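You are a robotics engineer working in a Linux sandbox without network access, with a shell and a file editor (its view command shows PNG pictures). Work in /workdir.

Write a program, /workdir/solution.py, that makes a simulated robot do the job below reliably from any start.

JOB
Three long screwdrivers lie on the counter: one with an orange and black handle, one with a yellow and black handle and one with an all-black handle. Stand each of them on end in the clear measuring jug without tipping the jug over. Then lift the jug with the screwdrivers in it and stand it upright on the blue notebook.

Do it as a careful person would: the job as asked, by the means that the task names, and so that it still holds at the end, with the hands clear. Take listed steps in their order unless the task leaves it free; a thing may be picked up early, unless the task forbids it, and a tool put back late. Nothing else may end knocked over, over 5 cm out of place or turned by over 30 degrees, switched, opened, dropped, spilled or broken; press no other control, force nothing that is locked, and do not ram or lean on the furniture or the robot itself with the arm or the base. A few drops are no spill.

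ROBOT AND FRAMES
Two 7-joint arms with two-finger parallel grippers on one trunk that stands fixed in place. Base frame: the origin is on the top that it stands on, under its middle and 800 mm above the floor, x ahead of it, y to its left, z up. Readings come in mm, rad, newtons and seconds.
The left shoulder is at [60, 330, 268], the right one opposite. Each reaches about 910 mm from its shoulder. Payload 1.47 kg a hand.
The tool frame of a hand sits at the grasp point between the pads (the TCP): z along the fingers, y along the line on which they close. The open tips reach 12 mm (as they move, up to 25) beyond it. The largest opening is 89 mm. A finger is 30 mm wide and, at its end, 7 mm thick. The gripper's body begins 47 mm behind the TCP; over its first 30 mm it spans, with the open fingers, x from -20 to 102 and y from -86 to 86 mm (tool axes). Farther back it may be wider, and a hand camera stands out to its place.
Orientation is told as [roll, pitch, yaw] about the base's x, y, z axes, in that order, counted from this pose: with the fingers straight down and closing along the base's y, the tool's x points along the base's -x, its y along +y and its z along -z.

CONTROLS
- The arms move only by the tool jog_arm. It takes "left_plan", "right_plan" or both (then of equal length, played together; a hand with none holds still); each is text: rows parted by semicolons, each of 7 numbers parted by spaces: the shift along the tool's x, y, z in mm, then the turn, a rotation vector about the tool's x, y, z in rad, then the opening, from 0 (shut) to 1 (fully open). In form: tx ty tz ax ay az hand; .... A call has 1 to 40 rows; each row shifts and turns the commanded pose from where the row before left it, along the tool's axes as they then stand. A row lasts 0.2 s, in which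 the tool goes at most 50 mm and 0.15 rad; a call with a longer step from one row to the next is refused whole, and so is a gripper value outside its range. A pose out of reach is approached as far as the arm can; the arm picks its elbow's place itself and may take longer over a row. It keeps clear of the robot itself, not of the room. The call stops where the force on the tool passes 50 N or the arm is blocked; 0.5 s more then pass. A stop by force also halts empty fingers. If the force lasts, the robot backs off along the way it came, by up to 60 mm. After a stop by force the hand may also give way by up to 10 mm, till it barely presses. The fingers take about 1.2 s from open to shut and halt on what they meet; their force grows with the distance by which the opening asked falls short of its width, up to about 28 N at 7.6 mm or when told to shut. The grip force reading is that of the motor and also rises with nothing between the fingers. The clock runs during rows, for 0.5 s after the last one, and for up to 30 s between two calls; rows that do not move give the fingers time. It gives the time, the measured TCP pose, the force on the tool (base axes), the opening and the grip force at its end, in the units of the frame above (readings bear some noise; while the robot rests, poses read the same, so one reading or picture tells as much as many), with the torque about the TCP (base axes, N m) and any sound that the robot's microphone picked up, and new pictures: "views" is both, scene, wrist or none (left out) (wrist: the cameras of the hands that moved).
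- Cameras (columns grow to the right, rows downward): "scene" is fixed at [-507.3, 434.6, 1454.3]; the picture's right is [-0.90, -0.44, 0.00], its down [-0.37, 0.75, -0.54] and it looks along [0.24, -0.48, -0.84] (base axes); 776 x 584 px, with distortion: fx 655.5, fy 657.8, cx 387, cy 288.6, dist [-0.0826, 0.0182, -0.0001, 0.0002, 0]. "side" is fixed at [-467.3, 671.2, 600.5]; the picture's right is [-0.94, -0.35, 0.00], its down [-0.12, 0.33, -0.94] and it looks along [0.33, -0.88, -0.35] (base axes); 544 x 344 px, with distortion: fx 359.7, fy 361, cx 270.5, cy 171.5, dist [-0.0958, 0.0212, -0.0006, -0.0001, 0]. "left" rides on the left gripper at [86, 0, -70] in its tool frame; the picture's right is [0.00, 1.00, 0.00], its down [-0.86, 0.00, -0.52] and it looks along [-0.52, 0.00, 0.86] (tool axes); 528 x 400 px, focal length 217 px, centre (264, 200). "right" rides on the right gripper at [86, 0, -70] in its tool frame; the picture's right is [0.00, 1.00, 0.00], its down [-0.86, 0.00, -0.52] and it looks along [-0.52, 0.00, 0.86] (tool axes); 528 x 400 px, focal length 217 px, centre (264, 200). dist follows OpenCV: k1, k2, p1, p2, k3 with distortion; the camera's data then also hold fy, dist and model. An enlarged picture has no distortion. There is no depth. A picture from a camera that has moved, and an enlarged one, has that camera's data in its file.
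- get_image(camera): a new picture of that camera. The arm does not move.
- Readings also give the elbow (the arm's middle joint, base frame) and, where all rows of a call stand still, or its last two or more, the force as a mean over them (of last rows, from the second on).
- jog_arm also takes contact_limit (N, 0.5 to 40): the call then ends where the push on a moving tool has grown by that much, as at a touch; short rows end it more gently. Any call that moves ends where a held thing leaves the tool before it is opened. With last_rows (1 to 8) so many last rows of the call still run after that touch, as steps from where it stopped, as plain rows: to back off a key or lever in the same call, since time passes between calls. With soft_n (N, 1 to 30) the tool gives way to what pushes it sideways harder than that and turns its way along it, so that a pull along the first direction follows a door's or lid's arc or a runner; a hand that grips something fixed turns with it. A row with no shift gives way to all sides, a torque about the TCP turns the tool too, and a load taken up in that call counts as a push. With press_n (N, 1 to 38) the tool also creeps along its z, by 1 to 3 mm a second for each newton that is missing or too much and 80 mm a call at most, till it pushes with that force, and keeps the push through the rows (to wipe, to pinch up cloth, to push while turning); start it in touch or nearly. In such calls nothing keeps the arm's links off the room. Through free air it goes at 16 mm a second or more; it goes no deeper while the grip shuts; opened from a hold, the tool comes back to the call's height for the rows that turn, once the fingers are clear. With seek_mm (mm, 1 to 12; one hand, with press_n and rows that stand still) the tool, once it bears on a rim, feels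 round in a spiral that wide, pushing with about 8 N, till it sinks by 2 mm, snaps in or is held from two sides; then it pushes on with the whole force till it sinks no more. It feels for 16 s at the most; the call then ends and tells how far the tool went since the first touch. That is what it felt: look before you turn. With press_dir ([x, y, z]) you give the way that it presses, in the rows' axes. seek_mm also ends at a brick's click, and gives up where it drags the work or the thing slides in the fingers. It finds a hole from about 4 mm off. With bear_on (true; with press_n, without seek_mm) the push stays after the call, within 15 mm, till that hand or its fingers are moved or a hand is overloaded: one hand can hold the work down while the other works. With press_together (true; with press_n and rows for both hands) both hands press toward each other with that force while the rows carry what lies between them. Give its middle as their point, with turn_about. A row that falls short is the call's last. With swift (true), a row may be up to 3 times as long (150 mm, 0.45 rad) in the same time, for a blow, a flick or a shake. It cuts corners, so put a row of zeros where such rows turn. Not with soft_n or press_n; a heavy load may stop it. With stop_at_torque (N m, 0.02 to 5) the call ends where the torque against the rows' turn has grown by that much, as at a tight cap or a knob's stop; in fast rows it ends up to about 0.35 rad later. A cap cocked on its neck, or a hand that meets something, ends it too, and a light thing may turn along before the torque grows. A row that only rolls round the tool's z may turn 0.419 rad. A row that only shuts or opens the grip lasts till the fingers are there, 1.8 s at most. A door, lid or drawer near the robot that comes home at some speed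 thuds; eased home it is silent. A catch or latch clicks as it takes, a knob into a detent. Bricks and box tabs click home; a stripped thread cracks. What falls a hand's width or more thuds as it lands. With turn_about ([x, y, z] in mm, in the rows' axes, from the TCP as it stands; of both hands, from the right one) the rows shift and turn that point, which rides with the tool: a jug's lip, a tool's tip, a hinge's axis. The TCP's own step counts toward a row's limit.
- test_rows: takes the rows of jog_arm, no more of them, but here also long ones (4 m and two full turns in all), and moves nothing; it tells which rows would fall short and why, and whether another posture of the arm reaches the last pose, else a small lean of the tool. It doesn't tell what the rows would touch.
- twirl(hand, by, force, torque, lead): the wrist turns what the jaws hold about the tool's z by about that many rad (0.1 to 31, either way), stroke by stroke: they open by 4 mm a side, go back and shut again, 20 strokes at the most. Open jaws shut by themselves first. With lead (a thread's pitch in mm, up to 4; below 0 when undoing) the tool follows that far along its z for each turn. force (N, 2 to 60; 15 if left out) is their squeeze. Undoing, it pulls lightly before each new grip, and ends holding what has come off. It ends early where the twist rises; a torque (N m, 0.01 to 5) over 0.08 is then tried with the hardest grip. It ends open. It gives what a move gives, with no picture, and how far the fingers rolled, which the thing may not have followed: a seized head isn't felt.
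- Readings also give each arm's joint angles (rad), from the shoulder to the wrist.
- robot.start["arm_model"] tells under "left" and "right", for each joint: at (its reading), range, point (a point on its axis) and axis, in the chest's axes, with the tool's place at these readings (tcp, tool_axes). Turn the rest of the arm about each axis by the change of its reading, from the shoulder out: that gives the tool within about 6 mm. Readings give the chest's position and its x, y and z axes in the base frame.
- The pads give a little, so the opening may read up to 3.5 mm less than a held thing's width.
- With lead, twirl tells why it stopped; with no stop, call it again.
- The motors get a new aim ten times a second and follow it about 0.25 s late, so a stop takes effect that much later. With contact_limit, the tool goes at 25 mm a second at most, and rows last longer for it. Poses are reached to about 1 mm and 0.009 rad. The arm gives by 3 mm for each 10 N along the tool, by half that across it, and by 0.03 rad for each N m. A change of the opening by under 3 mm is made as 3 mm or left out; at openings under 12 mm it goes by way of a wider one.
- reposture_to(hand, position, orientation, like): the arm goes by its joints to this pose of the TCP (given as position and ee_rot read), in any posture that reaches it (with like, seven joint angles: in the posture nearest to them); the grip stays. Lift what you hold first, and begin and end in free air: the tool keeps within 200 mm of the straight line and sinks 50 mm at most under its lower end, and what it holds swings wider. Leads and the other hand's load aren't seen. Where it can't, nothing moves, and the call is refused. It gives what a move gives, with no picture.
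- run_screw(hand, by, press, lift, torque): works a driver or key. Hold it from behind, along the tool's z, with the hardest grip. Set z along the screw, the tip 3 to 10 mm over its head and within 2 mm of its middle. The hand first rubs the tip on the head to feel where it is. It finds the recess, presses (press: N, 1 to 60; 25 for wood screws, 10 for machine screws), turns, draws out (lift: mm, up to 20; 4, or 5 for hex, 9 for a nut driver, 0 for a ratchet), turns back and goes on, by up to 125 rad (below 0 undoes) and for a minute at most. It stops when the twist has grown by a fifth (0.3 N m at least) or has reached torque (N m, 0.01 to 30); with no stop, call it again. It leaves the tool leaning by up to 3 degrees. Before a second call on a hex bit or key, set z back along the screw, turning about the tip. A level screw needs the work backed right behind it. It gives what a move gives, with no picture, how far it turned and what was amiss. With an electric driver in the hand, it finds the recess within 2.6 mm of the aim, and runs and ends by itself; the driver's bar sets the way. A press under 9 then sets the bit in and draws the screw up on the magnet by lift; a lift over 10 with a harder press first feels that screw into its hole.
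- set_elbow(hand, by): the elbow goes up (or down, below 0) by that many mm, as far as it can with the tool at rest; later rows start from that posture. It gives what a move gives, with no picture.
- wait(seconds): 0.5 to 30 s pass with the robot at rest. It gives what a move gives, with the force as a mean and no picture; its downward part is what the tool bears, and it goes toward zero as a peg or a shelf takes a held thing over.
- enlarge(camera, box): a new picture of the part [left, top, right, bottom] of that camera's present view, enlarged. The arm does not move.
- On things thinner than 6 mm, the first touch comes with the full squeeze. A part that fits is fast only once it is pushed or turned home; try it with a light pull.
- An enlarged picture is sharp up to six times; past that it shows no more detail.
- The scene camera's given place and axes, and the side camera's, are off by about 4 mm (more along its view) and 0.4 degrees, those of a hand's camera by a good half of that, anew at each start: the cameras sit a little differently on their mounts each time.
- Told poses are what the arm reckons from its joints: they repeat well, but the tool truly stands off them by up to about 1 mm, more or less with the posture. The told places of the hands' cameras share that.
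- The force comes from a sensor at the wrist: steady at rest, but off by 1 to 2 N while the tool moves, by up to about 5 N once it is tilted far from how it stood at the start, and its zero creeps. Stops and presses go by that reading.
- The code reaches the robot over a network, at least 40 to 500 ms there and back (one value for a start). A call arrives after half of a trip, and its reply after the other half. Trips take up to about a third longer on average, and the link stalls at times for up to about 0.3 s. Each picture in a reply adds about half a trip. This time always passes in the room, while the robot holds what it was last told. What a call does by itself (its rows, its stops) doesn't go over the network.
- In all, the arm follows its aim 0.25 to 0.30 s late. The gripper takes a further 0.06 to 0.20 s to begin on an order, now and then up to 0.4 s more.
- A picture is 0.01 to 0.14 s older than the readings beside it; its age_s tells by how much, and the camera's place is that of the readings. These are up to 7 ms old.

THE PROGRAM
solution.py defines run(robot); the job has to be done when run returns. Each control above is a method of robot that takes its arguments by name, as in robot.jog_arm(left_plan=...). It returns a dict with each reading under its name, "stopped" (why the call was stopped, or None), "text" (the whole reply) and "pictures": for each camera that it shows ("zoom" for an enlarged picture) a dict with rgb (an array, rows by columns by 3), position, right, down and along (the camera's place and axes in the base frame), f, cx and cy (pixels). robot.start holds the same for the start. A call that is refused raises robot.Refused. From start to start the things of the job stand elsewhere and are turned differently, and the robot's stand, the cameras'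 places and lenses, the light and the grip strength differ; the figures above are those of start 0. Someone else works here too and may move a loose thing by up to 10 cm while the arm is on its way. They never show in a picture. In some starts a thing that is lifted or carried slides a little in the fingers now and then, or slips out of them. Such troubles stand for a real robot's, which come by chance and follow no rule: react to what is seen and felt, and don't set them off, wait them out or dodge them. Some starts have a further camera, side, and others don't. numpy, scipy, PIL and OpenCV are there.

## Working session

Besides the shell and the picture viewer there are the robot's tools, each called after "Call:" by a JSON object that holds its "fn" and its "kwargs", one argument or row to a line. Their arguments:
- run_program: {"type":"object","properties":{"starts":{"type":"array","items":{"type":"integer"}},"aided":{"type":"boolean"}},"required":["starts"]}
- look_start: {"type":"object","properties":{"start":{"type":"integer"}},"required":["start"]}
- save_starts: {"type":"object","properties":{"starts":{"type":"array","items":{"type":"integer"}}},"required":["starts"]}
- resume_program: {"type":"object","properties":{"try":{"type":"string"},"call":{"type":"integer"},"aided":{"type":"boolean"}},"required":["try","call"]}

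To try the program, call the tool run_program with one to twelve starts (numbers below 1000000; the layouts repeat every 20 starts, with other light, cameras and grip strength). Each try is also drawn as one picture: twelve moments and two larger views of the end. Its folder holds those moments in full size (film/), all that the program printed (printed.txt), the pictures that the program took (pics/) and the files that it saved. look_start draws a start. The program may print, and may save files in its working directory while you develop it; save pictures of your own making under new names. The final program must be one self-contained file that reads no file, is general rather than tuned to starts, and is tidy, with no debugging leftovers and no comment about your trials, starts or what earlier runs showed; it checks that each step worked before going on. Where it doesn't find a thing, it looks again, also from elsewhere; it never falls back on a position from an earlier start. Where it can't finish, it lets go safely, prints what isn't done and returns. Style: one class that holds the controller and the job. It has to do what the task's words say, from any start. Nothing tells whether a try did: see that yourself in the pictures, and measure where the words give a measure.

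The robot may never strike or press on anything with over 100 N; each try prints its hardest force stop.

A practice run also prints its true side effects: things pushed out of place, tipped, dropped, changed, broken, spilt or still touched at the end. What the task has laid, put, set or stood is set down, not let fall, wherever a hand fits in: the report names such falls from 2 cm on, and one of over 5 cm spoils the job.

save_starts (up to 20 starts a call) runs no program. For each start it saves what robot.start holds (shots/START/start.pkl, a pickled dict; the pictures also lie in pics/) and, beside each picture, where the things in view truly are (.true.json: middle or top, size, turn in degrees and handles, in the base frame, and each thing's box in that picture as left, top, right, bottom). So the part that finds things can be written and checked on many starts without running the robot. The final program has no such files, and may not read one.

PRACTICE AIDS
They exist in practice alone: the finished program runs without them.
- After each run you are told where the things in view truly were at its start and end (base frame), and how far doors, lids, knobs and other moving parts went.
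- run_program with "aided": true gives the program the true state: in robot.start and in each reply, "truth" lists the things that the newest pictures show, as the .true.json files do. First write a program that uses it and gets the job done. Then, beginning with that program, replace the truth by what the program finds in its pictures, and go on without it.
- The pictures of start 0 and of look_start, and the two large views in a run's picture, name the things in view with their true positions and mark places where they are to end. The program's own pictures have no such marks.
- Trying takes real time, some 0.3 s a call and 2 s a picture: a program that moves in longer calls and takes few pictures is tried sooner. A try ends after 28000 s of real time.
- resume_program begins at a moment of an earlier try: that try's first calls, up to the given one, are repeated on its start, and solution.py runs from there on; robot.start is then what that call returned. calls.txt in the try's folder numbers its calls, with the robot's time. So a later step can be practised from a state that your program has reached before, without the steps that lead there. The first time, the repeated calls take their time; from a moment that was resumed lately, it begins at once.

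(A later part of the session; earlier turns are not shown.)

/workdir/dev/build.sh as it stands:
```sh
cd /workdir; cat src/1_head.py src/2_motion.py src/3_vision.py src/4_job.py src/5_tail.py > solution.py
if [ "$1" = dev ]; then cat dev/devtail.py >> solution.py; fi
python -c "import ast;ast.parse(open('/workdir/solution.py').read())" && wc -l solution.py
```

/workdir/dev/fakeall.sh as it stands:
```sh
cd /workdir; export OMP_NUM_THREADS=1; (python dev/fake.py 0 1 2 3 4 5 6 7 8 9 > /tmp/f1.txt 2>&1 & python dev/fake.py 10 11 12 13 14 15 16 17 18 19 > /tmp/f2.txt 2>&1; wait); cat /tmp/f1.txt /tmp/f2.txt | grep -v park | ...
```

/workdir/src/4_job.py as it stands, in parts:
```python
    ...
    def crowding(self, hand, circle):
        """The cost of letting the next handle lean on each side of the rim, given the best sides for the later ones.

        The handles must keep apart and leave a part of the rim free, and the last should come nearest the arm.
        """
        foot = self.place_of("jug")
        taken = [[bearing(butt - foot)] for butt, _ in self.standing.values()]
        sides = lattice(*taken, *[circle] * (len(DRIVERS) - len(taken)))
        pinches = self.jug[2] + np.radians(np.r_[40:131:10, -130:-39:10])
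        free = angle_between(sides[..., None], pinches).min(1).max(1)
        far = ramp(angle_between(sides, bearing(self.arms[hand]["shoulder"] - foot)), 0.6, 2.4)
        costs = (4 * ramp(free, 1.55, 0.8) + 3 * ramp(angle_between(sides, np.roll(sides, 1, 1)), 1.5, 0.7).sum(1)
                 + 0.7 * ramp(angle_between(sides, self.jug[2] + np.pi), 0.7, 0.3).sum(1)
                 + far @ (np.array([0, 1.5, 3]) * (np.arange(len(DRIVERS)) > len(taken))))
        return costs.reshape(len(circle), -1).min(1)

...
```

```bash
cd /workdir; sed -i 's/np.radians(np.r_\[40:131:10, -130:-39:10\])/np.radians(np.r_[40:111:10, -110:-39:10])/' src/4_job.py; grep -n "pinches = " src/4_job.py; export OMP_NUM_THREADS=1; bash dev/fakeall.sh | sed -E 's/P [lr] [0-9]+ /P/g; s/ m[0-9]+\|/|/g; s/\| time.*//'; bash dev/build.sh dev
```

```text
305:        pinches = self.jug[2] + np.radians(np.r_[40:111:10, -110:-39:10])

start 0| P0.8| S r 40 1.9| P1.3| S r 38 2.7| P0.6| S r 38 1.3| J r 28 4.8|Done.
start 1| P0.4| S r 39 1.7| P2.7| S r 30 4.4| P0.8| S r 40 2.0| J r 27 1.3|Done.
start 2| P4.0| S l 38 3.4| P0.5| S l 37 1.0| P0.8| S l 40 0.9| J l 38 0.2|Done.
start 3| P1.7| S l 38 1.9| P2.6| S l 31 4.3| P3.8| S l 40 1.2| J l 23 1.0|Done.
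start 4| P0.5| S l 40 0.9| P1.6| S l 27 5.1| P2.6| S l 38 1.7| J l 38 0.1|Done.
start 5| P0.5| S r 40 1.2| P0.3| S r 39 0.7| P1.4| S r 40 1.7| J r 23 1.4|Done.
start 6| P0.6| S l 40 1.4| P2.3| S r 27 2.5| P2.0| S l 24 4.4| J l 40 0.7|Done.
start 7| P0.7| S l 40 1.5| P6.2| lay_down l 33 1.3|Setback: the yellow screwdriver has to be taken anew.| P1.3| S l 38 1.7| P1.0| S l 40 1.3| J l 34 0.8|Done.
start 8| P0.7| S l 40 1.1| P2.0| S l 33 1.1| P1.3| S l 37 2.8| J l 38 1.6|Done.
start 9| P1.3| S l 40 1.3| P1.1| S l 35 0.7| P0.7| S l 39 2.2| J l 22 2.2|Done.
start 10| P0.9| S l 40 1.3| P1.8| S l 36 1.7| P2.8| S l 39 1.0| J l 38 0.3|Done.
start 11| P1.6| S l 40 2.6| P1.5| S l 39 0.7| P1.2| S l 28 1.2| J l 39 0.3|Done.
start 12| P0.6| S l 40 1.9| P1.3| S l 40 1.5| P1.8| S l 28 2.4| J l 40 1.2|Done.
start 13| P2.8| S l 32 5.1| P2.9| S l 40 1.8| P0.4| S l 38 1.9| J l 40 0.4|Done.
start 14| P0.5| S l 40 1.1| P0.8| S l 37 1.1| P0.9| S l 40 1.3| J l 38 0.3|Done.
start 15| P0.6| S l 40 1.3| P0.9| S l 40 1.4| P0.8| S l 40 1.1| J l 38 0.2|Done.
start 16| P1.1| S l 40 1.5| P0.3| S l 37 1.4| P2.4| S r 6 6.0| J l 35 0.6|Done.
start 17| P2.7| S l 36 5.1| P2.0| S l 39 2.8| P0.9| S l 31 2.5| J l 40 0.6|Done.
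start 18| P1.1| S l 40 1.3| P1.5| S r 39 2.6| P0.3| S l 40 1.4| J l 22 1.6|Done.
start 19| P0.9| S l 40 1.1| P0.7| S l 40 1.4| P0.8| S l 40 1.0| J l 39 0.3|Done.1489 solution.py
```

Call:
{"fn": "run_program", "kwargs": {
  "starts": [0,3,7,12],
  "aided": true
}}

```text
start 0: the program ran to its end; ended at 260 s after 128 calls; force stops 0; side effects: none; picture: runs/010_start0/film.png
truly, at the start (base frame, mm): cross screwdriver middle [-320.0, -220.0, 15.0], turned 0.0 degrees; measuring jug middle [-470.0, -516.0, 73.0], turned 0.0 degrees; flat screwdriver middle [-326.0, -359.0, 15.0], turned -96.0 degrees; nut driver middle [-111.0, -377.0, 15.0], turned -26.0 degrees; notebook middle [-660.0, -620.0, 7.0], turned 178.0 degrees
truly, at the end (base frame, mm): cross screwdriver middle [-671.0, -587.0, 103.0], turned -33.0 degrees; measuring jug middle [-662.0, -573.0, 86.0], turned 96.0 degrees; flat screwdriver middle [-667.0, -623.0, 124.0], turned 70.0 degrees; nut driver middle [-644.0, -555.0, 127.0], turned -95.0 degrees; notebook middle [-660.0, -620.0, 7.0], turned 178.0 degrees; pen middle [-660.0, -430.0, 5.0], turned 170.0 degrees; steel screw dish middle [-660.0, -270.0, 11.0], turned 90.0 degrees
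truly, parts that move: left counter socket switch turns from -11 (shut) to 11 (open) degrees: -11 at the start, -11 to -11 on the way, -11 at the end; right counter socket switch turns from -11 (shut) to 11 (open) degrees: -11 at the start, -11 to -11 on the way, -11 at the end
Done.
calls 128 clock 256.3 real 264

start 3: the program ran to its end; ended at 448 s after 236 calls; force stops 0; side effects: none; picture: runs/010_start3/film.png
truly, at the start (base frame, mm): cross screwdriver middle [320.0, 220.0, 15.0], turned -180.0 degrees; measuring jug middle [520.0, 405.0, 73.0], turned -90.0 degrees; flat screwdriver middle [295.0, 305.0, 15.0], turned -8.0 degrees; nut driver middle [60.0, 491.0, 15.0], turned 149.0 degrees; notebook middle [621.0, 714.0, 7.0], turned -74.0 degrees; 60 watt test bulb middle [480.0, 100.0, 96.0], turned -180.0 degrees; shut inverter's cover screw middle [210.0, -190.0, 146.0], turned -90.0 degrees; test lamp's white plug middle [211.0, 39.0, 19.0], turned -35.0 degrees; test lamp cord middle [190.0, 98.0, 24.0]; shut inverter's mains plug middle [211.0, -71.0, 19.0], turned 173.0 degrees; test lamp middle [480.0, 100.0, 34.0], turned -180.0 degrees; shut inverter power switch middle [171.0, -230.0, 109.0], turned to -11.0 degrees (shut -11.0, open 11.0); counter test board fuse middle [610.0, 162.0, 70.0], turned -90.0 degrees
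truly, at the end (base frame, mm): cross screwdriver middle [521.0, 427.0, 94.0], turned -138.0 degrees; measuring jug middle [519.0, 408.0, 73.0], turned -91.0 degrees; flat screwdriver middle [504.0, 393.0, 105.0], turned 53.0 degrees; nut driver middle [303.0, 455.0, 13.0], turned -88.0 degrees; notebook middle [621.0, 714.0, 7.0], turned -74.0 degrees; pen middle [660.0, 430.0, 5.0], turned -10.0 degrees
truly, parts that move: shut inverter power switch turns from -11 (shut) to 11 (open) degrees: -11 at the start, -11 to -11 on the way, -11 at the end; left counter socket switch turns from -11 (shut) to 11 (open) degrees: -11 at the start, -11 to -11 on the way, -11 at the end; right counter socket switch turns from -11 (shut) to 11 (open) degrees: -11 at the start, -11 to -11 on the way, -11 at the end
Setback: the hand meets something at the black screwdriver.
Setback: the hand meets something at the black screwdriver.
Setback: the hand meets something at the black screwdriver.
Setback: the black screwdriver has not stayed in the jug.
Setback: the black screwdriver has moved.
Setback: the black screwdriver has to be taken anew.
Setback: the black screwdriver does not land on the jug's floor.
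Setback: the black screwdriver does not land on the jug's floor.
Setback: the black screwdriver does not land on the jug's floor.
Not done: the black screwdriver does not stand in the jug.
Not done: the filled jug has not been seen standing on the notebook.
calls 236 clock 447.9 real 455

start 7: the program ran to its end; ended at 293 s after 156 calls; force stops 0; side effects: none; picture: runs/010_start7/film.png
truly, at the start (base frame, mm): cross screwdriver middle [261.0, 53.0, 15.0], turned -170.0 degrees; measuring jug middle [520.0, 305.0, 73.0], turned -90.0 degrees; flat screwdriver middle [163.0, 227.0, 15.0], turned -11.0 degrees; nut driver middle [90.0, 506.0, 15.0], turned -65.0 degrees; notebook middle [615.0, 582.0, 7.0], turned -74.0 degrees; 60 watt test bulb middle [480.0, 0.0, 96.0], turned 180.0 degrees; test lamp cord middle [335.0, -22.0, 6.0]; test lamp's white plug middle [211.0, -61.0, 19.0], turned -161.0 degrees; test lamp middle [480.0, 0.0, 34.0], turned 180.0 degrees; counter test board fuse middle [610.0, 62.0, 70.0], turned -90.0 degrees; shut inverter's mains plug middle [211.0, -171.0, 19.0], turned 173.0 degrees
truly, at the end (base frame, mm): cross screwdriver middle [655.0, 575.0, 119.0], turned 150.0 degrees; measuring jug middle [606.0, 569.0, 86.0], turned -149.0 degrees; flat screwdriver middle [582.0, 577.0, 120.0], turned 0.0 degrees; nut driver middle [628.0, 614.0, 128.0], turned -102.0 degrees; notebook middle [615.0, 582.0, 7.0], turned -74.0 degrees; shut inverter's cover screw middle [439.0, -550.0, 146.0], turned -90.0 degrees; red wing nut middle [270.0, -792.0, 229.0], turned -90.0 degrees; shut inverter's cover middle [324.0, -420.0, 88.0], turned -90.0 degrees; shut inverter charge rate switch middle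 [171.0, -510.0, 109.0], turned to -11.0 degrees (shut -11.0, open 11.0); black wing nut middle [370.0, -792.0, 229.0], turned -90.0 degrees; shut inverter middle [340.0, -420.0, 76.0], turned -90.0 degrees; shut inverter's cover screw middle [210.0, -290.0, 146.0], turned -90.0 degrees; shut inverter fuse cap middle [479.0, -520.0, 83.0], turned -90.0 degrees; orange vent cap of cell 4 middle [278.0, -875.0, 212.0], turned -90.0 degrees; orange vent cap of cell 1 middle [362.0, -875.0, 212.0], turned -90.0 degrees; shut inverter's red lug middle [204.0, -640.0, 5.0], turned -180.0 degrees
truly, parts that move: shut inverter charge rate switch turns from -11 (shut) to 11 (open) degrees: -11 at the start, -11 to -11 on the way, -11 at the end
Setback: the yellow screwdriver has to be taken anew.
Done.
calls 156 clock 290.1 real 308

start 12: the program ran to its end; ended at 352 s after 208 calls; force stops 0; side effects: none; picture: runs/010_start12/film.png
truly, at the start (base frame, mm): cross screwdriver middle [294.0, 216.0, 15.0], turned 38.0 degrees; measuring jug middle [449.0, 463.0, 73.0], turned -146.0 degrees; flat screwdriver middle [136.0, 420.0, 15.0], turned 180.0 degrees; nut driver middle [432.0, 618.0, 15.0], turned 178.0 degrees; notebook middle [660.0, 620.0, 7.0], turned -2.0 degrees; 60 watt test bulb middle [480.0, 100.0, 96.0], turned -180.0 degrees; shut inverter's cover screw middle [209.0, -190.0, 146.0], turned -90.0 degrees; test lamp's white plug middle [211.0, 39.0, 19.0], turned -37.0 degrees; test lamp cord middle [187.0, 91.0, 24.0]; shut inverter's mains plug middle [210.0, -71.0, 19.0], turned 173.0 degrees; shut inverter power switch middle [171.0, -230.0, 109.0], turned to -11.0 degrees (shut -11.0, open 11.0); test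 lamp middle [480.0, 100.0, 34.0], turned -180.0 degrees
truly, at the end (base frame, mm): cross screwdriver middle [642.0, 581.0, 117.0], turned 103.0 degrees; measuring jug middle [640.0, 611.0, 86.0], turned -146.0 degrees; flat screwdriver middle [626.0, 645.0, 120.0], turned -32.0 degrees; nut driver middle [688.0, 644.0, 130.0], turned -147.0 degrees; notebook middle [660.0, 620.0, 7.0], turned -2.0 degrees; shut inverter's cover screw middle [439.0, -450.0, 146.0], turned -90.0 degrees; black wing nut middle [370.0, -692.0, 229.0], turned -90.0 degrees; shut inverter's cover middle [324.0, -320.0, 88.0], turned -90.0 degrees; red wing nut middle [270.0, -692.0, 229.0], turned -90.0 degrees; shut inverter charge rate switch middle [171.0, -410.0, 109.0], turned to -11.0 degrees (shut -11.0, open 11.0); shut inverter fuse cap middle [478.0, -420.0, 83.0], turned -90.0 degrees; shut inverter middle [340.0, -320.0, 76.0], turned -90.0 degrees; orange vent cap of cell 1 middle [362.0, -775.0, 212.0], turned -90.0 degrees; orange vent cap of cell 4 middle [278.0, -775.0, 212.0], turned -90.0 degrees; pen middle [660.0, 430.0, 5.0], turned -10.0 degrees; shut inverter power switch middle [171.0, -230.0, 109.0], turned to -11.0 degrees (shut -11.0, open 11.0)
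truly, parts that move: shut inverter power switch turns from -11 (shut) to 11 (open) degrees: -11 at the start, -11 to -11 on the way, -11 at the end; shut inverter charge rate switch turns from -11 (shut) to 11 (open) degrees: -11 at the start, -11 to -11 on the way, -11 at the end; left counter socket switch turns from -11 (shut) to 11 (open) degrees: -11 at the start, -11 to -11 on the way, -11 at the end; right counter socket switch turns from -11 (shut) to 11 (open) degrees: -11 at the start, -11 to -11 on the way, -11 at the end; screwdriver drawer slides from 0 (shut) to 360 (open) mm: 0 at the start, 0 to 0 on the way, 0 at the end
Setback: the left arm finds no way.
Setback: the fingers meet the jug's rim.
Setback: the fingers meet the jug's rim.
Done.
calls 208 clock 350.6 real 388
```

```bash
cd /workdir; cat > dev/lg.sh <<'E'
# usage: lg.sh RUNDIR from to   (compact log)
sed -E 's/ T \[[^]]*\]//; s/gap //; s/stopped in row ([0-9]+) \([a-z]+ hand\): TOUCH.*/T\1/; s/ +/ /g; s/\. / /g; s/\.\]/]/g; s/\[ /[/g' /workdir/runs/$1/log.txt | grep -v "^ survey" | awk -v a=$2 -v b=$3 '{ if ($1 ~ /^[0-9]+$/) n=$1; if (n>=a && n<=b) print }' | cut -c1-${4:-150}
E
bash dev/lg.sh 010_start3 64 236 135 | grep -v "inspect/look_at\|plan look_at\|jug_in_scene\|set_opening"
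```

```text
64 wait [0.2, -0.2, 0.3] [0.0, 0.03, -0.02] [0.0, -0.2, -0.2] [0.03, -0.01, 0.02]
67 jog l stand_in_jug/glide [442 328 228] 60.0 F [0.0, -0.2, 0.3] rows 12 lim None 
 jug 71 inspect_jug 0.59 [-1 0] [jug [-2 0] yaw 0 z 0/0 tilt 0]
 standing 71 0.55 [orange grip [-6 -2 1] tip [-16 -7 4] ] side 51 lean 17 tip [-0 2]
 standing 71 0.49 [yellow grip [115 -126 312] tip [115 -234 324] ] side -123 lean 19 tip [13 -5]
 in jug ['orange', 'yellow']
TASK handle_driver black 72
 plan pick_up 4 [2.9, 4.3, 4.7]
77 rep l handle_driver/pick_up [439 580 205] 88.8 F [-0.1, 0.0, 0.2] dq 0.12 
78 rep l handle_driver/pick_up [337 555 104] 88.8 F [0.0, 0.0, 0.3] dq 0.16 
79 rep l handle_driver/pick_up [145 438 117] 88.8 F [-0.1, 0.1, 0.1] dq 0.12 
 lying 81 fine_aim 0.81 [black grip [-2 2 -0] tip [-4 -1 -0] ] change [2 -0 0]
82 jog l pick_up/glide [144 438 83] 61.5 F [0.0, -0.2, 0.1] rows 3 lim None 
83 jog l pick_up/glide [144 438 61] 61.5 F [-0.3, -0.1, 0.2] rows 13 lim 5 
84 jog l pick_up/glide [144 439 116] 61.5 F [-0.1, 0.1, -0.2] rows 5 lim None 
SETBACK RuntimeError('the hand meets something at the black screwdriver')
TASK handle_driver black 84
 plan pick_up 5 [4.3, 4.4, 4.5]
91 rep l handle_driver/pick_up [144 436 117] 88.8 F [0.0, 0.1, 0.2] dq 0.05 
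 lying 93 fine_aim 0.84 [black grip [-2 2 -0] tip [-2 1 -0] ] change [1 1 0]
94 jog l pick_up/glide [146 438 82] 61.5 F [0.1, 0.0, 0.0] rows 3 lim None 
95 jog l pick_up/glide [146 438 56] 61.5 F [-0.2, 0.3, 0.1] rows 13 lim 5 
96 jog l pick_up/glide [147 438 116] 61.5 F [-0.2, 0.0, -0.2] rows 5 lim None 
SETBACK RuntimeError('the hand meets something at the black screwdriver')
TASK handle_driver black 96
 plan pick_up 4 [4.1, 4.3, 4.7]
101 rep l handle_driver/pick_up [117 442 170] 88.8 F [-0.2, -0.1, -0.4] dq 0.08 
102 rep l handle_driver/pick_up [155 403 150] 88.8 F [-0.1, -0.2, -0.2] dq 0.02 
103 rep l handle_driver/pick_up [255 385 164] 88.8 F [-0.2, -0.1, -0.3] dq 0.03 
104 rep l handle_driver/pick_up [145 437 116] 88.8 F [-0.1, -0.2, 0.1] dq 0.05 
 lying 106 fine_aim 0.83 [black grip [-1 2 -0] tip [-2 1 -0] ] change [1 -0 0]
107 jog l pick_up/glide [145 438 82] 61.5 F [-0.6, 0.1, 0.5] rows 3 lim None 
108 jog l pick_up/glide [145 439 55] 61.5 F [-0.1, 0.0, 0.0] rows 13 lim 5 
109 jog l pick_up/glide [146 438 117] 61.5 F [-0.1, 0.0, -0.5] rows 6 lim None 
SETBACK RuntimeError('the hand meets something at the black screwdriver')
TASK handle_driver black 109
 plan pick_up 11 [5.5, 6.1, 6.3]
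114 rep l handle_driver/pick_up [191 407 122] 88.8 F [-0.1, 0.0, 0.1] dq 0.03 
 lying 116 fine_aim 0.79 [black grip [-1 1 -0] tip [-1 -0 -0] ] change [1 3 0]
117 jog l pick_up/glide [176 419 87] 61.5 F [0.3, 0.1, -0.2] rows 3 lim None 
118 jog l pick_up/glide [153 434 40] 61.5 F [0.0, 0.2, 0.1] rows 15 lim 5 
119 jog l pick_up/glide [153 434 42] 61.5 F [0.0, 0.0, 0.0] rows 1 lim None 
121 jog l pick_up/glide [193 408 122] 24.8 F [-0.2, -0.1, -1.3] rows 8 lim None 
 held 122 0.12 flip +1 slant 42 tip change 165 along -104
 plan stand_in_jug 40 [2.3, 2.6, 2.7]
123 rep l handle_driver/stand_in_jug [447 329 297] 24.8 F [-0.4, 0.0, -1.1] dq 0.04 
124 rep l handle_driver/stand_in_jug [499 262 445] 24.8 F [-0.3, -0.1, -1.3] dq 0.04 
125 rep l handle_driver/stand_in_jug [503 358 430] 24.8 F [-0.1, -0.1, -1.0] dq 0.05 
126 rep l handle_driver/stand_in_jug [466 452 446] 24.8 F [0.0, -0.1, -0.5] dq 0.06 
 held 127 0.34 flip +1 slant 42 tip change 96 along -12
129 jog l stand_in_jug/glide [465 452 252] 24.8 F [1.0, -1.2, 1.4] rows 26 lim 4 
130 wait [1.0, -1.3, 0.8] [-0.08, -0.18, 0.04] [-0.2, 0.0, -0.3] [0.01, -0.03, 0.02]
131 jog l lower/glide [464 452 220] 24.8 F [0.0, -0.6, -0.3] rows 30 lim 1.5 STOP T20
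132 wait [0.0, -0.4, 0.0] [0.03, 0.02, 0.03] [-0.1, -0.2, -0.3] [0.03, -0.02, 0.02]
133 jog l lower/glide [465 453 219] 24.8 F [0.0, -0.3, -0.6] rows 12 lim 1.5 STOP T3
136 jog l stand_in_jug/glide [418 480 324] 60.0 F [-0.2, -0.1, 0.0] rows 14 lim None 
 jug 140 inspect_jug 0.57 [-2 0] [jug [-2 2] yaw 0 z 0/0 tilt 0]
 standing 140 0.85 [orange grip [-3 -1 -2] tip [-23 -3 8] ] side 50 lean 29 tip [-21 -31]
 standing 140 0.66 [yellow grip [-1 4 2] tip [-2 -9 -1] ] side -118 lean 17 tip [-1 -1]
 standing 140 0.21 [black grip [125 -141 -146] tip [33 21 6] ] side -10 lean 3 tip [44 -16]
141 rep l inspect_jug/look_at [437 384 302] 60.0 F [-0.3, 0.3, 0.3] dq 0.06 
142 rep l inspect_jug/look_at [430 354 298] 60.0 F [0.0, 0.1, 0.3] dq 0.08 
 jug 144 inspect_jug 0.48 [-1 3] [jug [-1 -1] yaw 0 z 0/0 tilt 0]
 standing 144 0.24 [black grip [198 -176 -132] tip [42 -28 6] ] side 158 lean 23 tip [36 29]
145 rep l inspect_jug/look_at [519 338 308] 60.0 F [-0.1, 0.1, 0.1] dq 0.10 
 jug 147 inspect_jug 0.51 [1 -2] [jug [-2 1] yaw 0 z 0/0 tilt 0]
 standing 147 0.28 [black grip [139 -105 -136] tip [103 17 6] ] side -55 lean 20 tip [-26 -13]
 lying 148 inspect_jug 0.71 [black grip [-10 10 20] tip [-12 6 -6] ] change 
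 lying 148 inspect_jug 0.23 [black grip [483 644 20] tip [402 620 -6] ] change 
 in jug ['orange', 'yellow']
SETBACK RuntimeError('the black screwdriver has not stayed in the jug')
TASK handle_driver black 149
 plan pick_up 10 [6.7, 6.8, 6.9]
154 rep l handle_driver/pick_up [657 364 199] 88.8 F [-0.1, -0.1, 0.0] dq 0.03 
155 rep l handle_driver/pick_up [674 298 121] 88.8 F [-0.3, -0.3, 0.3] dq 0.04 
 lying 157 fine_aim 0.46 [black grip [-15 32 20] tip [-23 26 -6] ] change [9 -33 0]
SETBACK RuntimeError('the black screwdriver has moved')
TASK handle_driver black 157
 plan pick_up 10 [6.4, 7.1, 7.7]
163 rep l handle_driver/pick_up [626 448 303] 88.8 F [-0.6, 0.2, 0.4] dq 0.04 
164 rep l handle_driver/pick_up [672 298 122] 88.8 F [-0.7, -0.1, 0.2] dq 0.04 
 lying 166 fine_aim 0.46 [black grip [-5 4 20] tip [-9 0 -6] ] change [4 -3 0]
167 jog l pick_up/glide [672 299 87] 62.0 F [-0.1, 0.0, 0.5] rows 3 lim None 
168 jog l pick_up/glide [674 297 45] 62.0 F [-1.3, 0.0, 1.9] rows 13 lim 5 STOP T13
169 jog l pick_up/glide [673 297 46] 62.0 F [-0.1, 0.2, 0.1] rows 1 lim None 
171 jog l pick_up/glide [673 298 121] 28.5 F [-0.4, 0.3, -0.9] rows 7 lim None 
 held 172 0.49 flip +1 slant 105 tip change 45 along 14
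 held 173 0.53 flip +1 slant 105 tip change 47 along -7
 plan lay_down 40 [1.2, 1.3, 1.5]
174 rep l stand_in_jug/lay_down [562 543 374] 28.5 F [-0.3, -0.3, -1.2] dq 0.01 
175 rep l stand_in_jug/lay_down [305 410 121] 28.5 F [-0.4, 0.2, -0.7] dq 0.01 
176 jog l lay_down/glide [306 410 66] 28.5 F [-0.5, 0.0, -1.2] rows 5 lim 4 
177 wait [-0.3, 0.0, -1.2] [-0.05, -0.02, 0.02] [0.0, 0.1, -0.2] [-0.01, 0.0, 0.0]
178 jog l lower/glide [306 409 31] 28.5 F [0.1, 0.2, 0.1] rows 20 lim 2 
180 jog l lay_down/glide [305 410 121] 62.5 F [-0.3, 0.1, -0.1] rows 4 lim None 
SETBACK RuntimeError('the black screwdriver has to be taken anew')
TASK handle_driver black 180
 plan pick_up 24 [3.1, 3.1, 3.6]
185 rep l handle_driver/pick_up [501 192 345] 88.8 F [-0.4, -0.3, 0.1] dq 0.02 
186 rep l handle_driver/pick_up [262 331 118] 88.8 F [0.0, -0.1, 0.0] dq 0.01 
 lying 188 fine_aim 0.52 [black grip [-1 2 0] tip [-10 6 -8] ] change [1 -1 0]
189 jog l pick_up/glide [273 348 85] 62.0 F [-0.1, 0.2, 0.4] rows 3 lim None 
190 jog l pick_up/glide [287 375 32] 62.0 F [-0.4, -0.1, 0.3] rows 15 lim 5 
192 jog l pick_up/glide [263 331 119] 30.0 F [0.1, 0.0, -0.9] rows 9 lim None 
 held 193 0.86 flip +1 slant 90 tip change 27 along -4
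 plan stand_in_jug 38 [3.0, 3.1, 3.3]
194 rep l handle_driver/stand_in_jug [473 122 308] 30.0 F [-0.3, 0.0, -1.1] dq 0.08 
195 rep l handle_driver/stand_in_jug [477 457 420] 30.0 F [-0.4, -0.3, -0.6] dq 0.01 
 held 196 0.77 flip +1 slant 90 tip change 21 along -2
198 jog l stand_in_jug/glide [477 456 299] 30.0 F [-0.5, -0.2, -1.0] rows 26 lim 4 STOP T18
199 jog l stand_in_jug/glide [477 457 420] 30.0 F [-0.2, -0.1, -0.9] rows 13 lim None 
SETBACK RuntimeError("the black screwdriver does not land on the jug's floor")
TASK handle_driver black 199
 jug 204 inspect_jug 0.62 [2 1] [jug [-2 1] yaw 1 z 0/0 tilt 0]
 standing 204 0.81 [orange grip [-5 -1 0] tip [-19 -4 8] ] side 45 lean 30 tip [-25 -32]
 standing 204 0.70 [yellow grip [-0 2 2] tip [-4 -7 -1] ] side -121 lean 18 tip [1 -0]
 in jug ['orange', 'yellow']
 held 206 0.79 flip +1 slant 90 tip change 27 along -4
 plan stand_in_jug 37 [2.4, 2.8, 3.0]
207 rep l handle_driver/stand_in_jug [381 384 261] 30.0 F [-0.3, 0.2, -1.0] dq 0.02 
208 rep l handle_driver/stand_in_jug [441 495 359] 30.0 F [-0.3, -0.2, -0.9] dq 0.08 
209 rep l handle_driver/stand_in_jug [475 454 420] 30.0 F [-0.3, 0.2, -1.2] dq 0.04 
 held 210 0.85 flip +1 slant 90 tip change 21 along -1
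212 jog l stand_in_jug/glide [475 454 291] 30.0 F [-1.1, -1.0, 0.8] rows 26 lim 4 STOP T19
213 jog l stand_in_jug/glide [476 452 418] 30.0 F [-0.1, -0.2, -1.0] rows 13 lim None 
SETBACK RuntimeError("the black screwdriver does not land on the jug's floor")
TASK handle_driver black 213
 jug 218 inspect_jug 0.60 [-3 -1] [jug [1 2] yaw 1 z 0/0 tilt 0]
 standing 218 0.84 [orange grip [-2 0 2] tip [-14 -1 8] ] side 45 lean 31 tip [-27 -33]
 standing 218 0.67 [yellow grip [1 3 0] tip [4 -4 -1] ] side -119 lean 15 tip [-4 -4]
 in jug ['orange', 'yellow']
 held 220 0.80 flip +1 slant 90 tip change 19 along -2
 plan stand_in_jug 38 [2.7, 3.3, 3.5]
221 rep l handle_driver/stand_in_jug [494 444 319] 30.0 F [0.1, -0.1, -0.9] dq 0.01 
222 rep l handle_driver/stand_in_jug [470 450 422] 30.0 F [0.0, -0.3, -0.9] dq 0.04 
 held 223 0.82 flip +1 slant 90 tip change 22 along -1
225 jog l stand_in_jug/glide [470 448 292] 30.0 F [-0.8, -0.2, -0.2] rows 26 lim 4 STOP T19
226 jog l stand_in_jug/glide [470 448 423] 30.0 F [0.2, 0.0, -0.9] rows 14 lim None 
SETBACK RuntimeError("the black screwdriver does not land on the jug's floor")
TASK lay_down 226
 held 227 0.81 flip +1 slant 90 tip change 20 along -1
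 plan lay_down 37 [1.4, 1.4, 1.7]
228 rep l _run_code/lay_down [410 443 298] 30.0 F [-0.4, -0.2, -0.8] dq 0.01 
229 rep l _run_code/lay_down [344 548 288] 30.0 F [0.0, 0.0, -0.9] dq 0.02 
230 rep l _run_code/lay_down [300 530 118] 30.0 F [0.0, 0.0, -0.7] dq 0.01 
231 jog l lay_down/glide [300 530 63] 30.0 F [0.0, 0.2, -0.8] rows 5 lim 4 
232 wait [0.0, 0.1, -0.6] [0.07, 0.01, 0.01] [0.0, 0.0, -0.2] [0.02, -0.01, 0.01]
233 jog l lower/glide [300 530 32] 30.0 F [-0.1, -0.2, 0.4] rows 19 lim 2 STOP T19
234 wait [0.0, -0.2, 0.3] [0.06, 0.02, 0.01] [-0.1, 0.2, -0.1] [-0.01, -0.03, 0.0]
236 jog l lay_down/glide [300 530 118] 62.0 F [0.0, 0.2, 0.3] rows 4 lim None 
```

View /workdir/runs/010_start3/film.png

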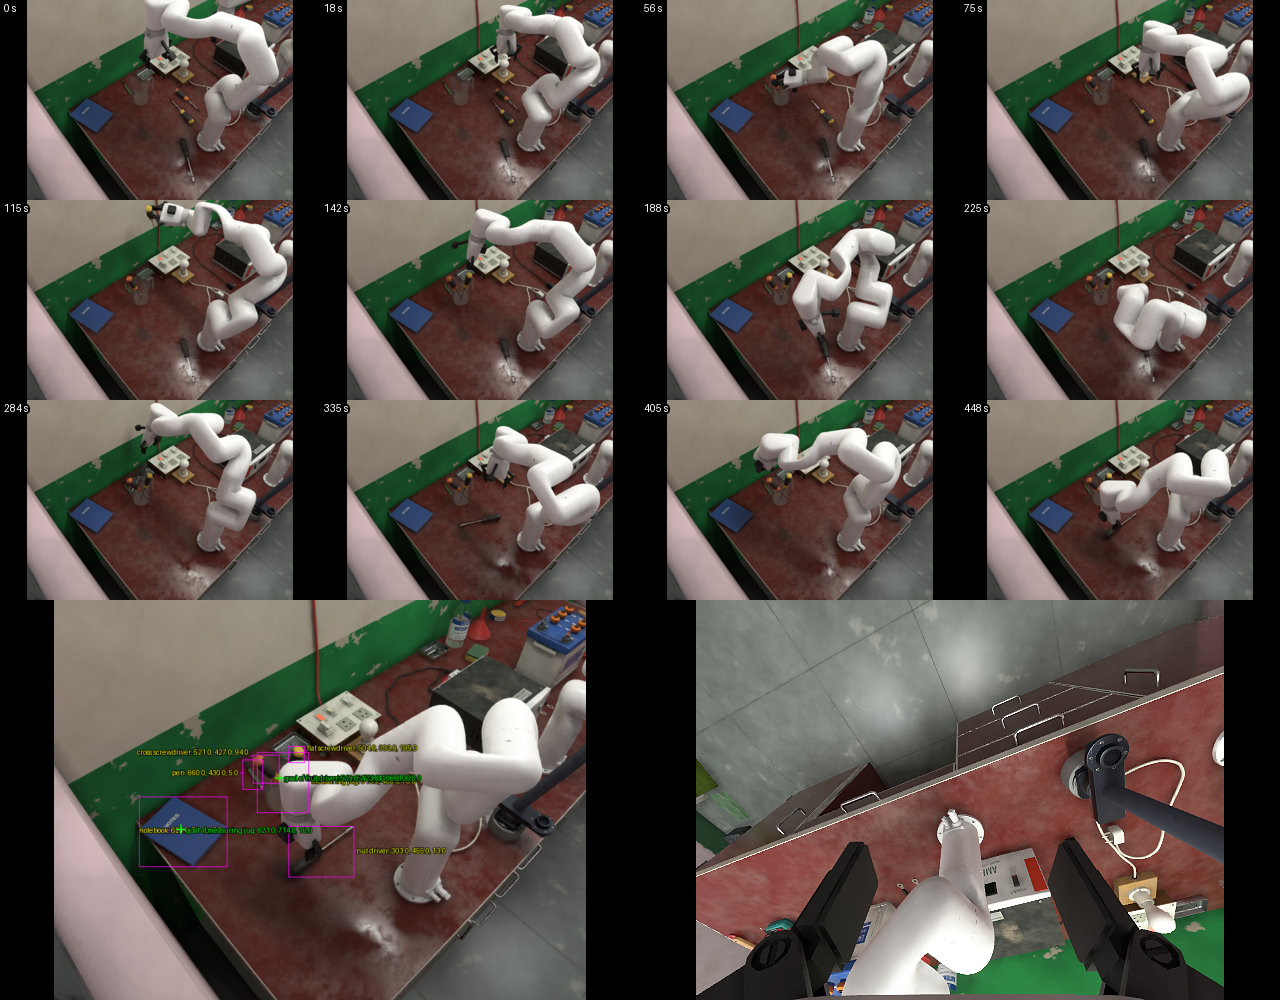

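```bash
cd /workdir; sed -n '83p;95p;118p' runs/010_start3/calls.txt | cut -c1-700; echo; grep -n "SETB" runs/010_start12/log.txt; bash dev/lg.sh 010_start12 100 208 140 | grep -v "inspect/look_at\|plan look_at\|jug_in_scene\|set_opening" | sed -n '/TASK handle_jug/,$p' | cut -c1-140
```

```text
83 163.2 s jog_arm
95 182.0 s jog_arm
118 224.5 s jog_arm

107:SETBACK RuntimeError('the left arm finds no way')
194:SETBACK RuntimeError("the fingers meet the jug's rim")
217:SETBACK RuntimeError("the fingers meet the jug's rim")
TASK handle_jug 141
 jug 149 inspect_jug 0.48 [-1 1] [jug [1 1] yaw 1 z 0/0 tilt 0]
 standing 149 0.36 [orange grip [0 3 1] tip [4 -7 -0] ] side -96 lean 10 tip [-15 -19]
 standing 149 0.45 [yellow grip [3 -1 3] tip [-8 12 -1] ] side 139 lean 16 tip [-1 3]
 standing 149 0.36 [black grip [24 25 -3] tip [-33 -7 4] ] side 24 lean 5 tip [42 15]
 in jug ['black', 'yellow', 'orange']
 plan move_jug 40 [6.2, 6.3, 6.4]
152 rep l handle_jug/move_jug [348 449 278] 28.1 F [0.8, -0.4, 0.0] dq 0.13 
153 rep l handle_jug/move_jug [399 459 205] 28.1 F [0.2, -0.8, -0.2] dq 0.04 
 jug 154 check_jug_in_place 0.38 [-2 1] [jug [3 0] yaw 1 z 0/0 tilt 0]
155 jog l move_jug/glide [402 460 157] 28.1 F [0.4, -0.5, -0.3] rows 16 lim 2.5 STOP T13
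156 jog l move_jug/glide [397 459 227] 28.1 F [0.0, 0.0, 0.0] rows 7 lim None 
SETBACK RuntimeError("the fingers meet the jug's rim")
TASK handle_jug 156
 jug 165 inspect_jug 0.47 [0 0] [jug [1 1] yaw 1 z 0/0 tilt 0]
 standing 165 0.37 [orange grip [0 3 1] tip [4 -7 -0] ] side -97 lean 10 tip [-14 -19]
 standing 165 0.47 [yellow grip [3 -1 2] tip [-4 11 -1] ] side 138 lean 16 tip [-2 4]
 standing 165 0.39 [black grip [25 24 -3] tip [-35 -3 5] ] side 25 lean 4 tip [42 9]
 in jug ['black', 'yellow', 'orange']
 plan move_jug 40 [6.3, 6.5, 6.6]
168 rep l handle_jug/move_jug [415 447 283] 27.5 F [0.5, -0.4, -0.3] dq 0.11 
169 rep l handle_jug/move_jug [399 460 205] 27.5 F [0.1, -1.1, -0.2] dq 0.08 
 jug 170 check_jug_in_place 0.38 [-0 1] [jug [2 0] yaw 1 z 0/0 tilt 0]
171 jog l move_jug/glide [403 461 142] 27.5 F [0.3, -0.5, 0.9] rows 16 lim 2.5 STOP T16
172 jog l move_jug/glide [399 459 213] 27.5 F [-0.1, -0.2, -0.1] rows 8 lim None 
SETBACK RuntimeError("the fingers meet the jug's rim")
TASK handle_jug 172
 jug 181 inspect_jug 0.45 [3 1] [jug [-2 0] yaw 1 z 0/0 tilt 0]
 standing 181 0.41 [orange grip [-2 2 1] tip [-2 -8 -0] ] side -100 lean 10 tip [-13 -19]
 standing 181 0.49 [yellow grip [0 -2 3] tip [-10 9 -1] ] side 136 lean 16 tip [-0 4]
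 standing 181 0.37 [black grip [32 15 -3] tip [-28 -27 5] ] side 47 lean 6 tip [32 32]
 in jug ['black', 'yellow', 'orange']
 plan move_jug 37 [6.7, 6.7, 6.7]
184 rep l handle_jug/move_jug [378 403 245] 27.5 F [0.5, -0.3, -0.3] dq 0.09 
185 rep l handle_jug/move_jug [402 461 205] 27.5 F [0.7, -0.5, 0.1] dq 0.06 
 jug 186 check_jug_in_place 0.39 [-0 1] [jug [-1 -1] yaw 1 z 0/0 tilt 0]
187 jog l move_jug/glide [407 461 135] 27.5 F [0.2, -0.4, 0.0] rows 16 lim 2.5 
188 wait [0.2, -0.2, -0.1] [0.02, 0.02, 0.02] [-0.2, 0.4, 0.1] [-0.05, -0.03, 0.01]
190 jog l carry_jug/glide [407 461 174] 6.0 F [0.4, -0.2, -4.5] rows 8 lim None 
191 wait [0.2, -0.4, -4.2] [0.01, 0.28, 0.02] [-0.2, 0.1, 0.1] [-0.01, -0.04, 0.01]
192 jog l carry_jug/glide [596 609 173] 6.0 F [0.3, -0.5, -4.6] rows 24 lim None 
 notebook 193 0.69 [1 5]
194 wait [0.0, -0.3, -4.6] [-0.01, 0.23, 0.02] [-0.3, 0.3, 0.1] [-0.04, -0.05, 0.01]
195 wait [0.2, -0.3, -4.5] [-0.01, 0.27, 0.02] [-0.2, 0.3, 0.1] [-0.05, -0.04, 0.01]
196 jog l lower/glide [596 610 147] 6.0 F [0.4, -0.4, -1.9] rows 25 lim 4.5 STOP T19
197 wait [0.5, -0.5, -2.3] [0.11, 0.23, 0.02] [-0.2, 0.3, -0.1] [-0.04, -0.04, 0.01]
199 jog l move_jug/glide [590 610 216] 28.1 F [0.1, -0.1, -0.1] rows 8 lim None 
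 jug 204 inspect_jug 0.45 [0 2] [jug [0 -2] yaw 1 z 13/13 tilt 0]
 standing 204 0.36 [orange grip [-5 -14 -0] tip [-28 14 -0] ] side -106 lean 7 tip [14 -43]
 standing 204 0.42 [yellow grip [5 -1 -2] tip [22 4 -1] ] side 139 lean 8 tip [-32 9]
 standing 204 0.34 [black grip [24 17 -3] tip [-25 -24 4] ] side 21 lean 5 tip [33 29]
205 rep l inspect_jug/look_at [596 677 308] 88.7 F [-0.5, 0.0, 0.2] dq 0.12 
 jug 207 inspect_jug 0.35 [-2 0] [jug [2 -2] yaw 2 z 13/13 tilt 0]
 standing 207 0.39 [black grip [34 -11 8] tip [-34 21 4] ] side 77 lean 21 tip [44 -16]
 in jug ['black', 'yellow', 'orange']
```

```bash
cd /workdir; grep -h "held \|REFUSED" runs/010_start{0,7,12}/log.txt | cut -c1-170; grep -h "set_opening" runs/010_start*/log.txt | grep "pick_up" | grep -o "gap [23][0-9.]*" | tr '\n' ' '; grep -h "notebook " runs/010_start*/log.txt
```

```text
   held 20 1.01 flip +1 slant 72 tip change 11 along 9
   held 23 1.11 flip +1 slant 72 tip change 9 along 9
   held 48 0.75 flip +1 slant 90 tip change 8 along 5
   held 51 0.80 flip +1 slant 90 tip change 15 along 4
   held 78 0.82 flip +1 slant 62 tip change 2 along -2
   held 82 0.88 flip +1 slant 62 tip change 3 along -1
   held 19 0.61 flip +1 slant 62 tip change 1 along 0
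   held 22 0.99 flip +1 slant 62 tip change 3 along 1
   held 49 0.64 flip +1 slant 105 tip change 14 along -0
   held 50 0.63 flip +1 slant 105 tip change 15 along -1
   held 69 0.83 flip +1 slant 62 tip change 2 along -2
72 reposture_to REFUSED it found no way there; nothing moved [0.52, -0.28, 0.27, 1.98, 1.61, -0.39, -0.5] [0.32, -0.38, 0.31, 2.16, 0.26, 0.35, -0.97]
73 reposture_to REFUSED it found no way there; nothing moved [0.52, -0.28, 0.27, 1.98, 1.61, -0.39, -0.5] [0.61, -0.24, 0.17, 2.05, 0.46, 0.49, -0.78]
74 reposture_to REFUSED it found no way there; nothing moved [0.52, -0.28, 0.27, 1.98, 1.61, -0.39, -0.5] [0.43, -0.45, 0.16, 2.23, 0.19, 0.24, -1.04]
75 reposture_to REFUSED it found no way there; nothing moved [0.52, -0.28, 0.27, 1.98, 1.61, -0.39, -0.5] [-0.08, -0.43, 0.64, 2.08, 0.43, 0.37, -0.99]
   held 78 0.92 flip +1 slant 62 tip change 2 along -1
   held 104 0.29 flip -1 slant 72 tip change 72 along -17
   held 107 0.31 flip -1 slant 72 tip change 81 along -23
   held 17 0.69 flip +1 slant 72 tip change 12 along -3
   held 20 0.92 flip +1 slant 72 tip change 14 along -2
   held 47 0.98 flip +1 slant 62 tip change 9 along 1
   held 50 1.04 flip +1 slant 62 tip change 5 along 2
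   held 80 0.84 flip +1 slant 72 tip change 6 along -2
82 reposture_to REFUSED it found no way there; nothing moved [2.36, 1.01, -2.09, 2.32, -2.14, -0.76, -2.37] [2.39, 0.63, -2.05, 2.06, -1.19, -0.08, -1.54]
83 reposture_to REFUSED it found no way there; nothing moved [2.36, 1.01, -2.09, 2.32, -2.14, -0.76, -2.37] [2.5, 0.63, -2.12, 1.85, -1.53, 0.18, -1.25]
84 reposture_to REFUSED it found no way there; nothing moved [2.36, 1.01, -2.09, 2.32, -2.14, -0.76, -2.37] [2.1, 0.41, -2.4, 2.2, -1.5, -0.31, -1.6]
86 reposture_to REFUSED it found no way there; nothing moved [2.19, 0.52, -2.47, 2.34, -1.79, -0.33, -1.34] [2.03, 0.03, -2.87, 2.36, -1.44, 0.1, -0.33]
87 reposture_to REFUSED it found no way there; nothing moved [2.19, 0.52, -2.47, 2.34, -1.79, -0.33, -1.34] [1.97, 0.71, -2.56, 1.96, -1.37, 0.48, -0.99]
88 reposture_to REFUSED it found no way there; nothing moved [2.19, 0.52, -2.47, 2.34, -1.79, -0.33, -1.34] [1.86, 0.13, -2.59, 1.94, -1.14, 0.47, -0.58]
89 reposture_to REFUSED it found no way there; nothing moved [2.19, 0.52, -2.47, 2.34, -1.79, -0.33, -1.34] [2.25, 0.62, -2.57, 2.41, -0.96, 0.32, -0.77]
90 reposture_to REFUSED it found no way there; nothing moved [2.19, 0.52, -2.47, 2.34, -1.79, -0.33, -1.34] [2.2, 0.54, -2.44, 2.33, -1.2, 0.48, -0.48]
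91 reposture_to REFUSED it found no way there; nothing moved [2.19, 0.52, -2.47, 2.34, -1.79, -0.33, -1.34] [2.22, 0.63, -2.53, 2.4, -0.95, 0.35, -0.73]
92 reposture_to REFUSED it found no way there; nothing moved [2.19, 0.52, -2.47, 2.34, -1.79, -0.33, -1.34] [2.02, 0.55, -2.51, 2.36, -0.52, 0.27, -1.68]
93 reposture_to REFUSED it found no way there; nothing moved [2.19, 0.52, -2.47, 2.34, -1.79, -0.33, -1.34] [2.31, 0.43, -2.3, 2.27, -0.6, 1.0, 0.18]
94 reposture_to REFUSED it found no way there; nothing moved [2.19, 0.52, -2.47, 2.34, -1.79, -0.33, -1.34] [1.87, 0.32, -2.67, 2.02, -1.1, 0.65, -0.01]
95 reposture_to REFUSED it found no way there; nothing moved [2.19, 0.52, -2.47, 2.34, -1.79, -0.33, -1.34] [2.29, 0.69, -2.39, 2.42, -1.02, 0.4, -0.55]
   held 110 0.80 flip +1 slant 72 tip change 13 along -3
111 reposture_to REFUSED it found no way there; nothing moved [1.53, 0.94, -2.68, 2.57, -2.35, -0.88, 1.74] [1.99, 0.93, -2.56, 2.57, -1.65, -0.08, 0.08]
   held 115 0.76 flip +1 slant 72 tip change 11 along 1
gap 33.7 gap 33.7 gap 33.7 gap 33.7 gap 33.7 gap 33.2 gap 34.0 gap 34.0 gap 26.5 gap 28.5 gap 30.0 gap 30.1 gap 31.2 gap 33.9 gap 33.6    notebook 115 0.44 [ 18. -47.]
   notebook 116 0.29 [17. 57.]
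   notebook 193 0.69 [1. 5.]
   notebook 144 0.67 [-6. -0.]
```

```bash
cd /workdir; python dev/pv.py 10.12 149 149p 181 207 10.0:115 115p 116 116p
```

```text
(no output)
```

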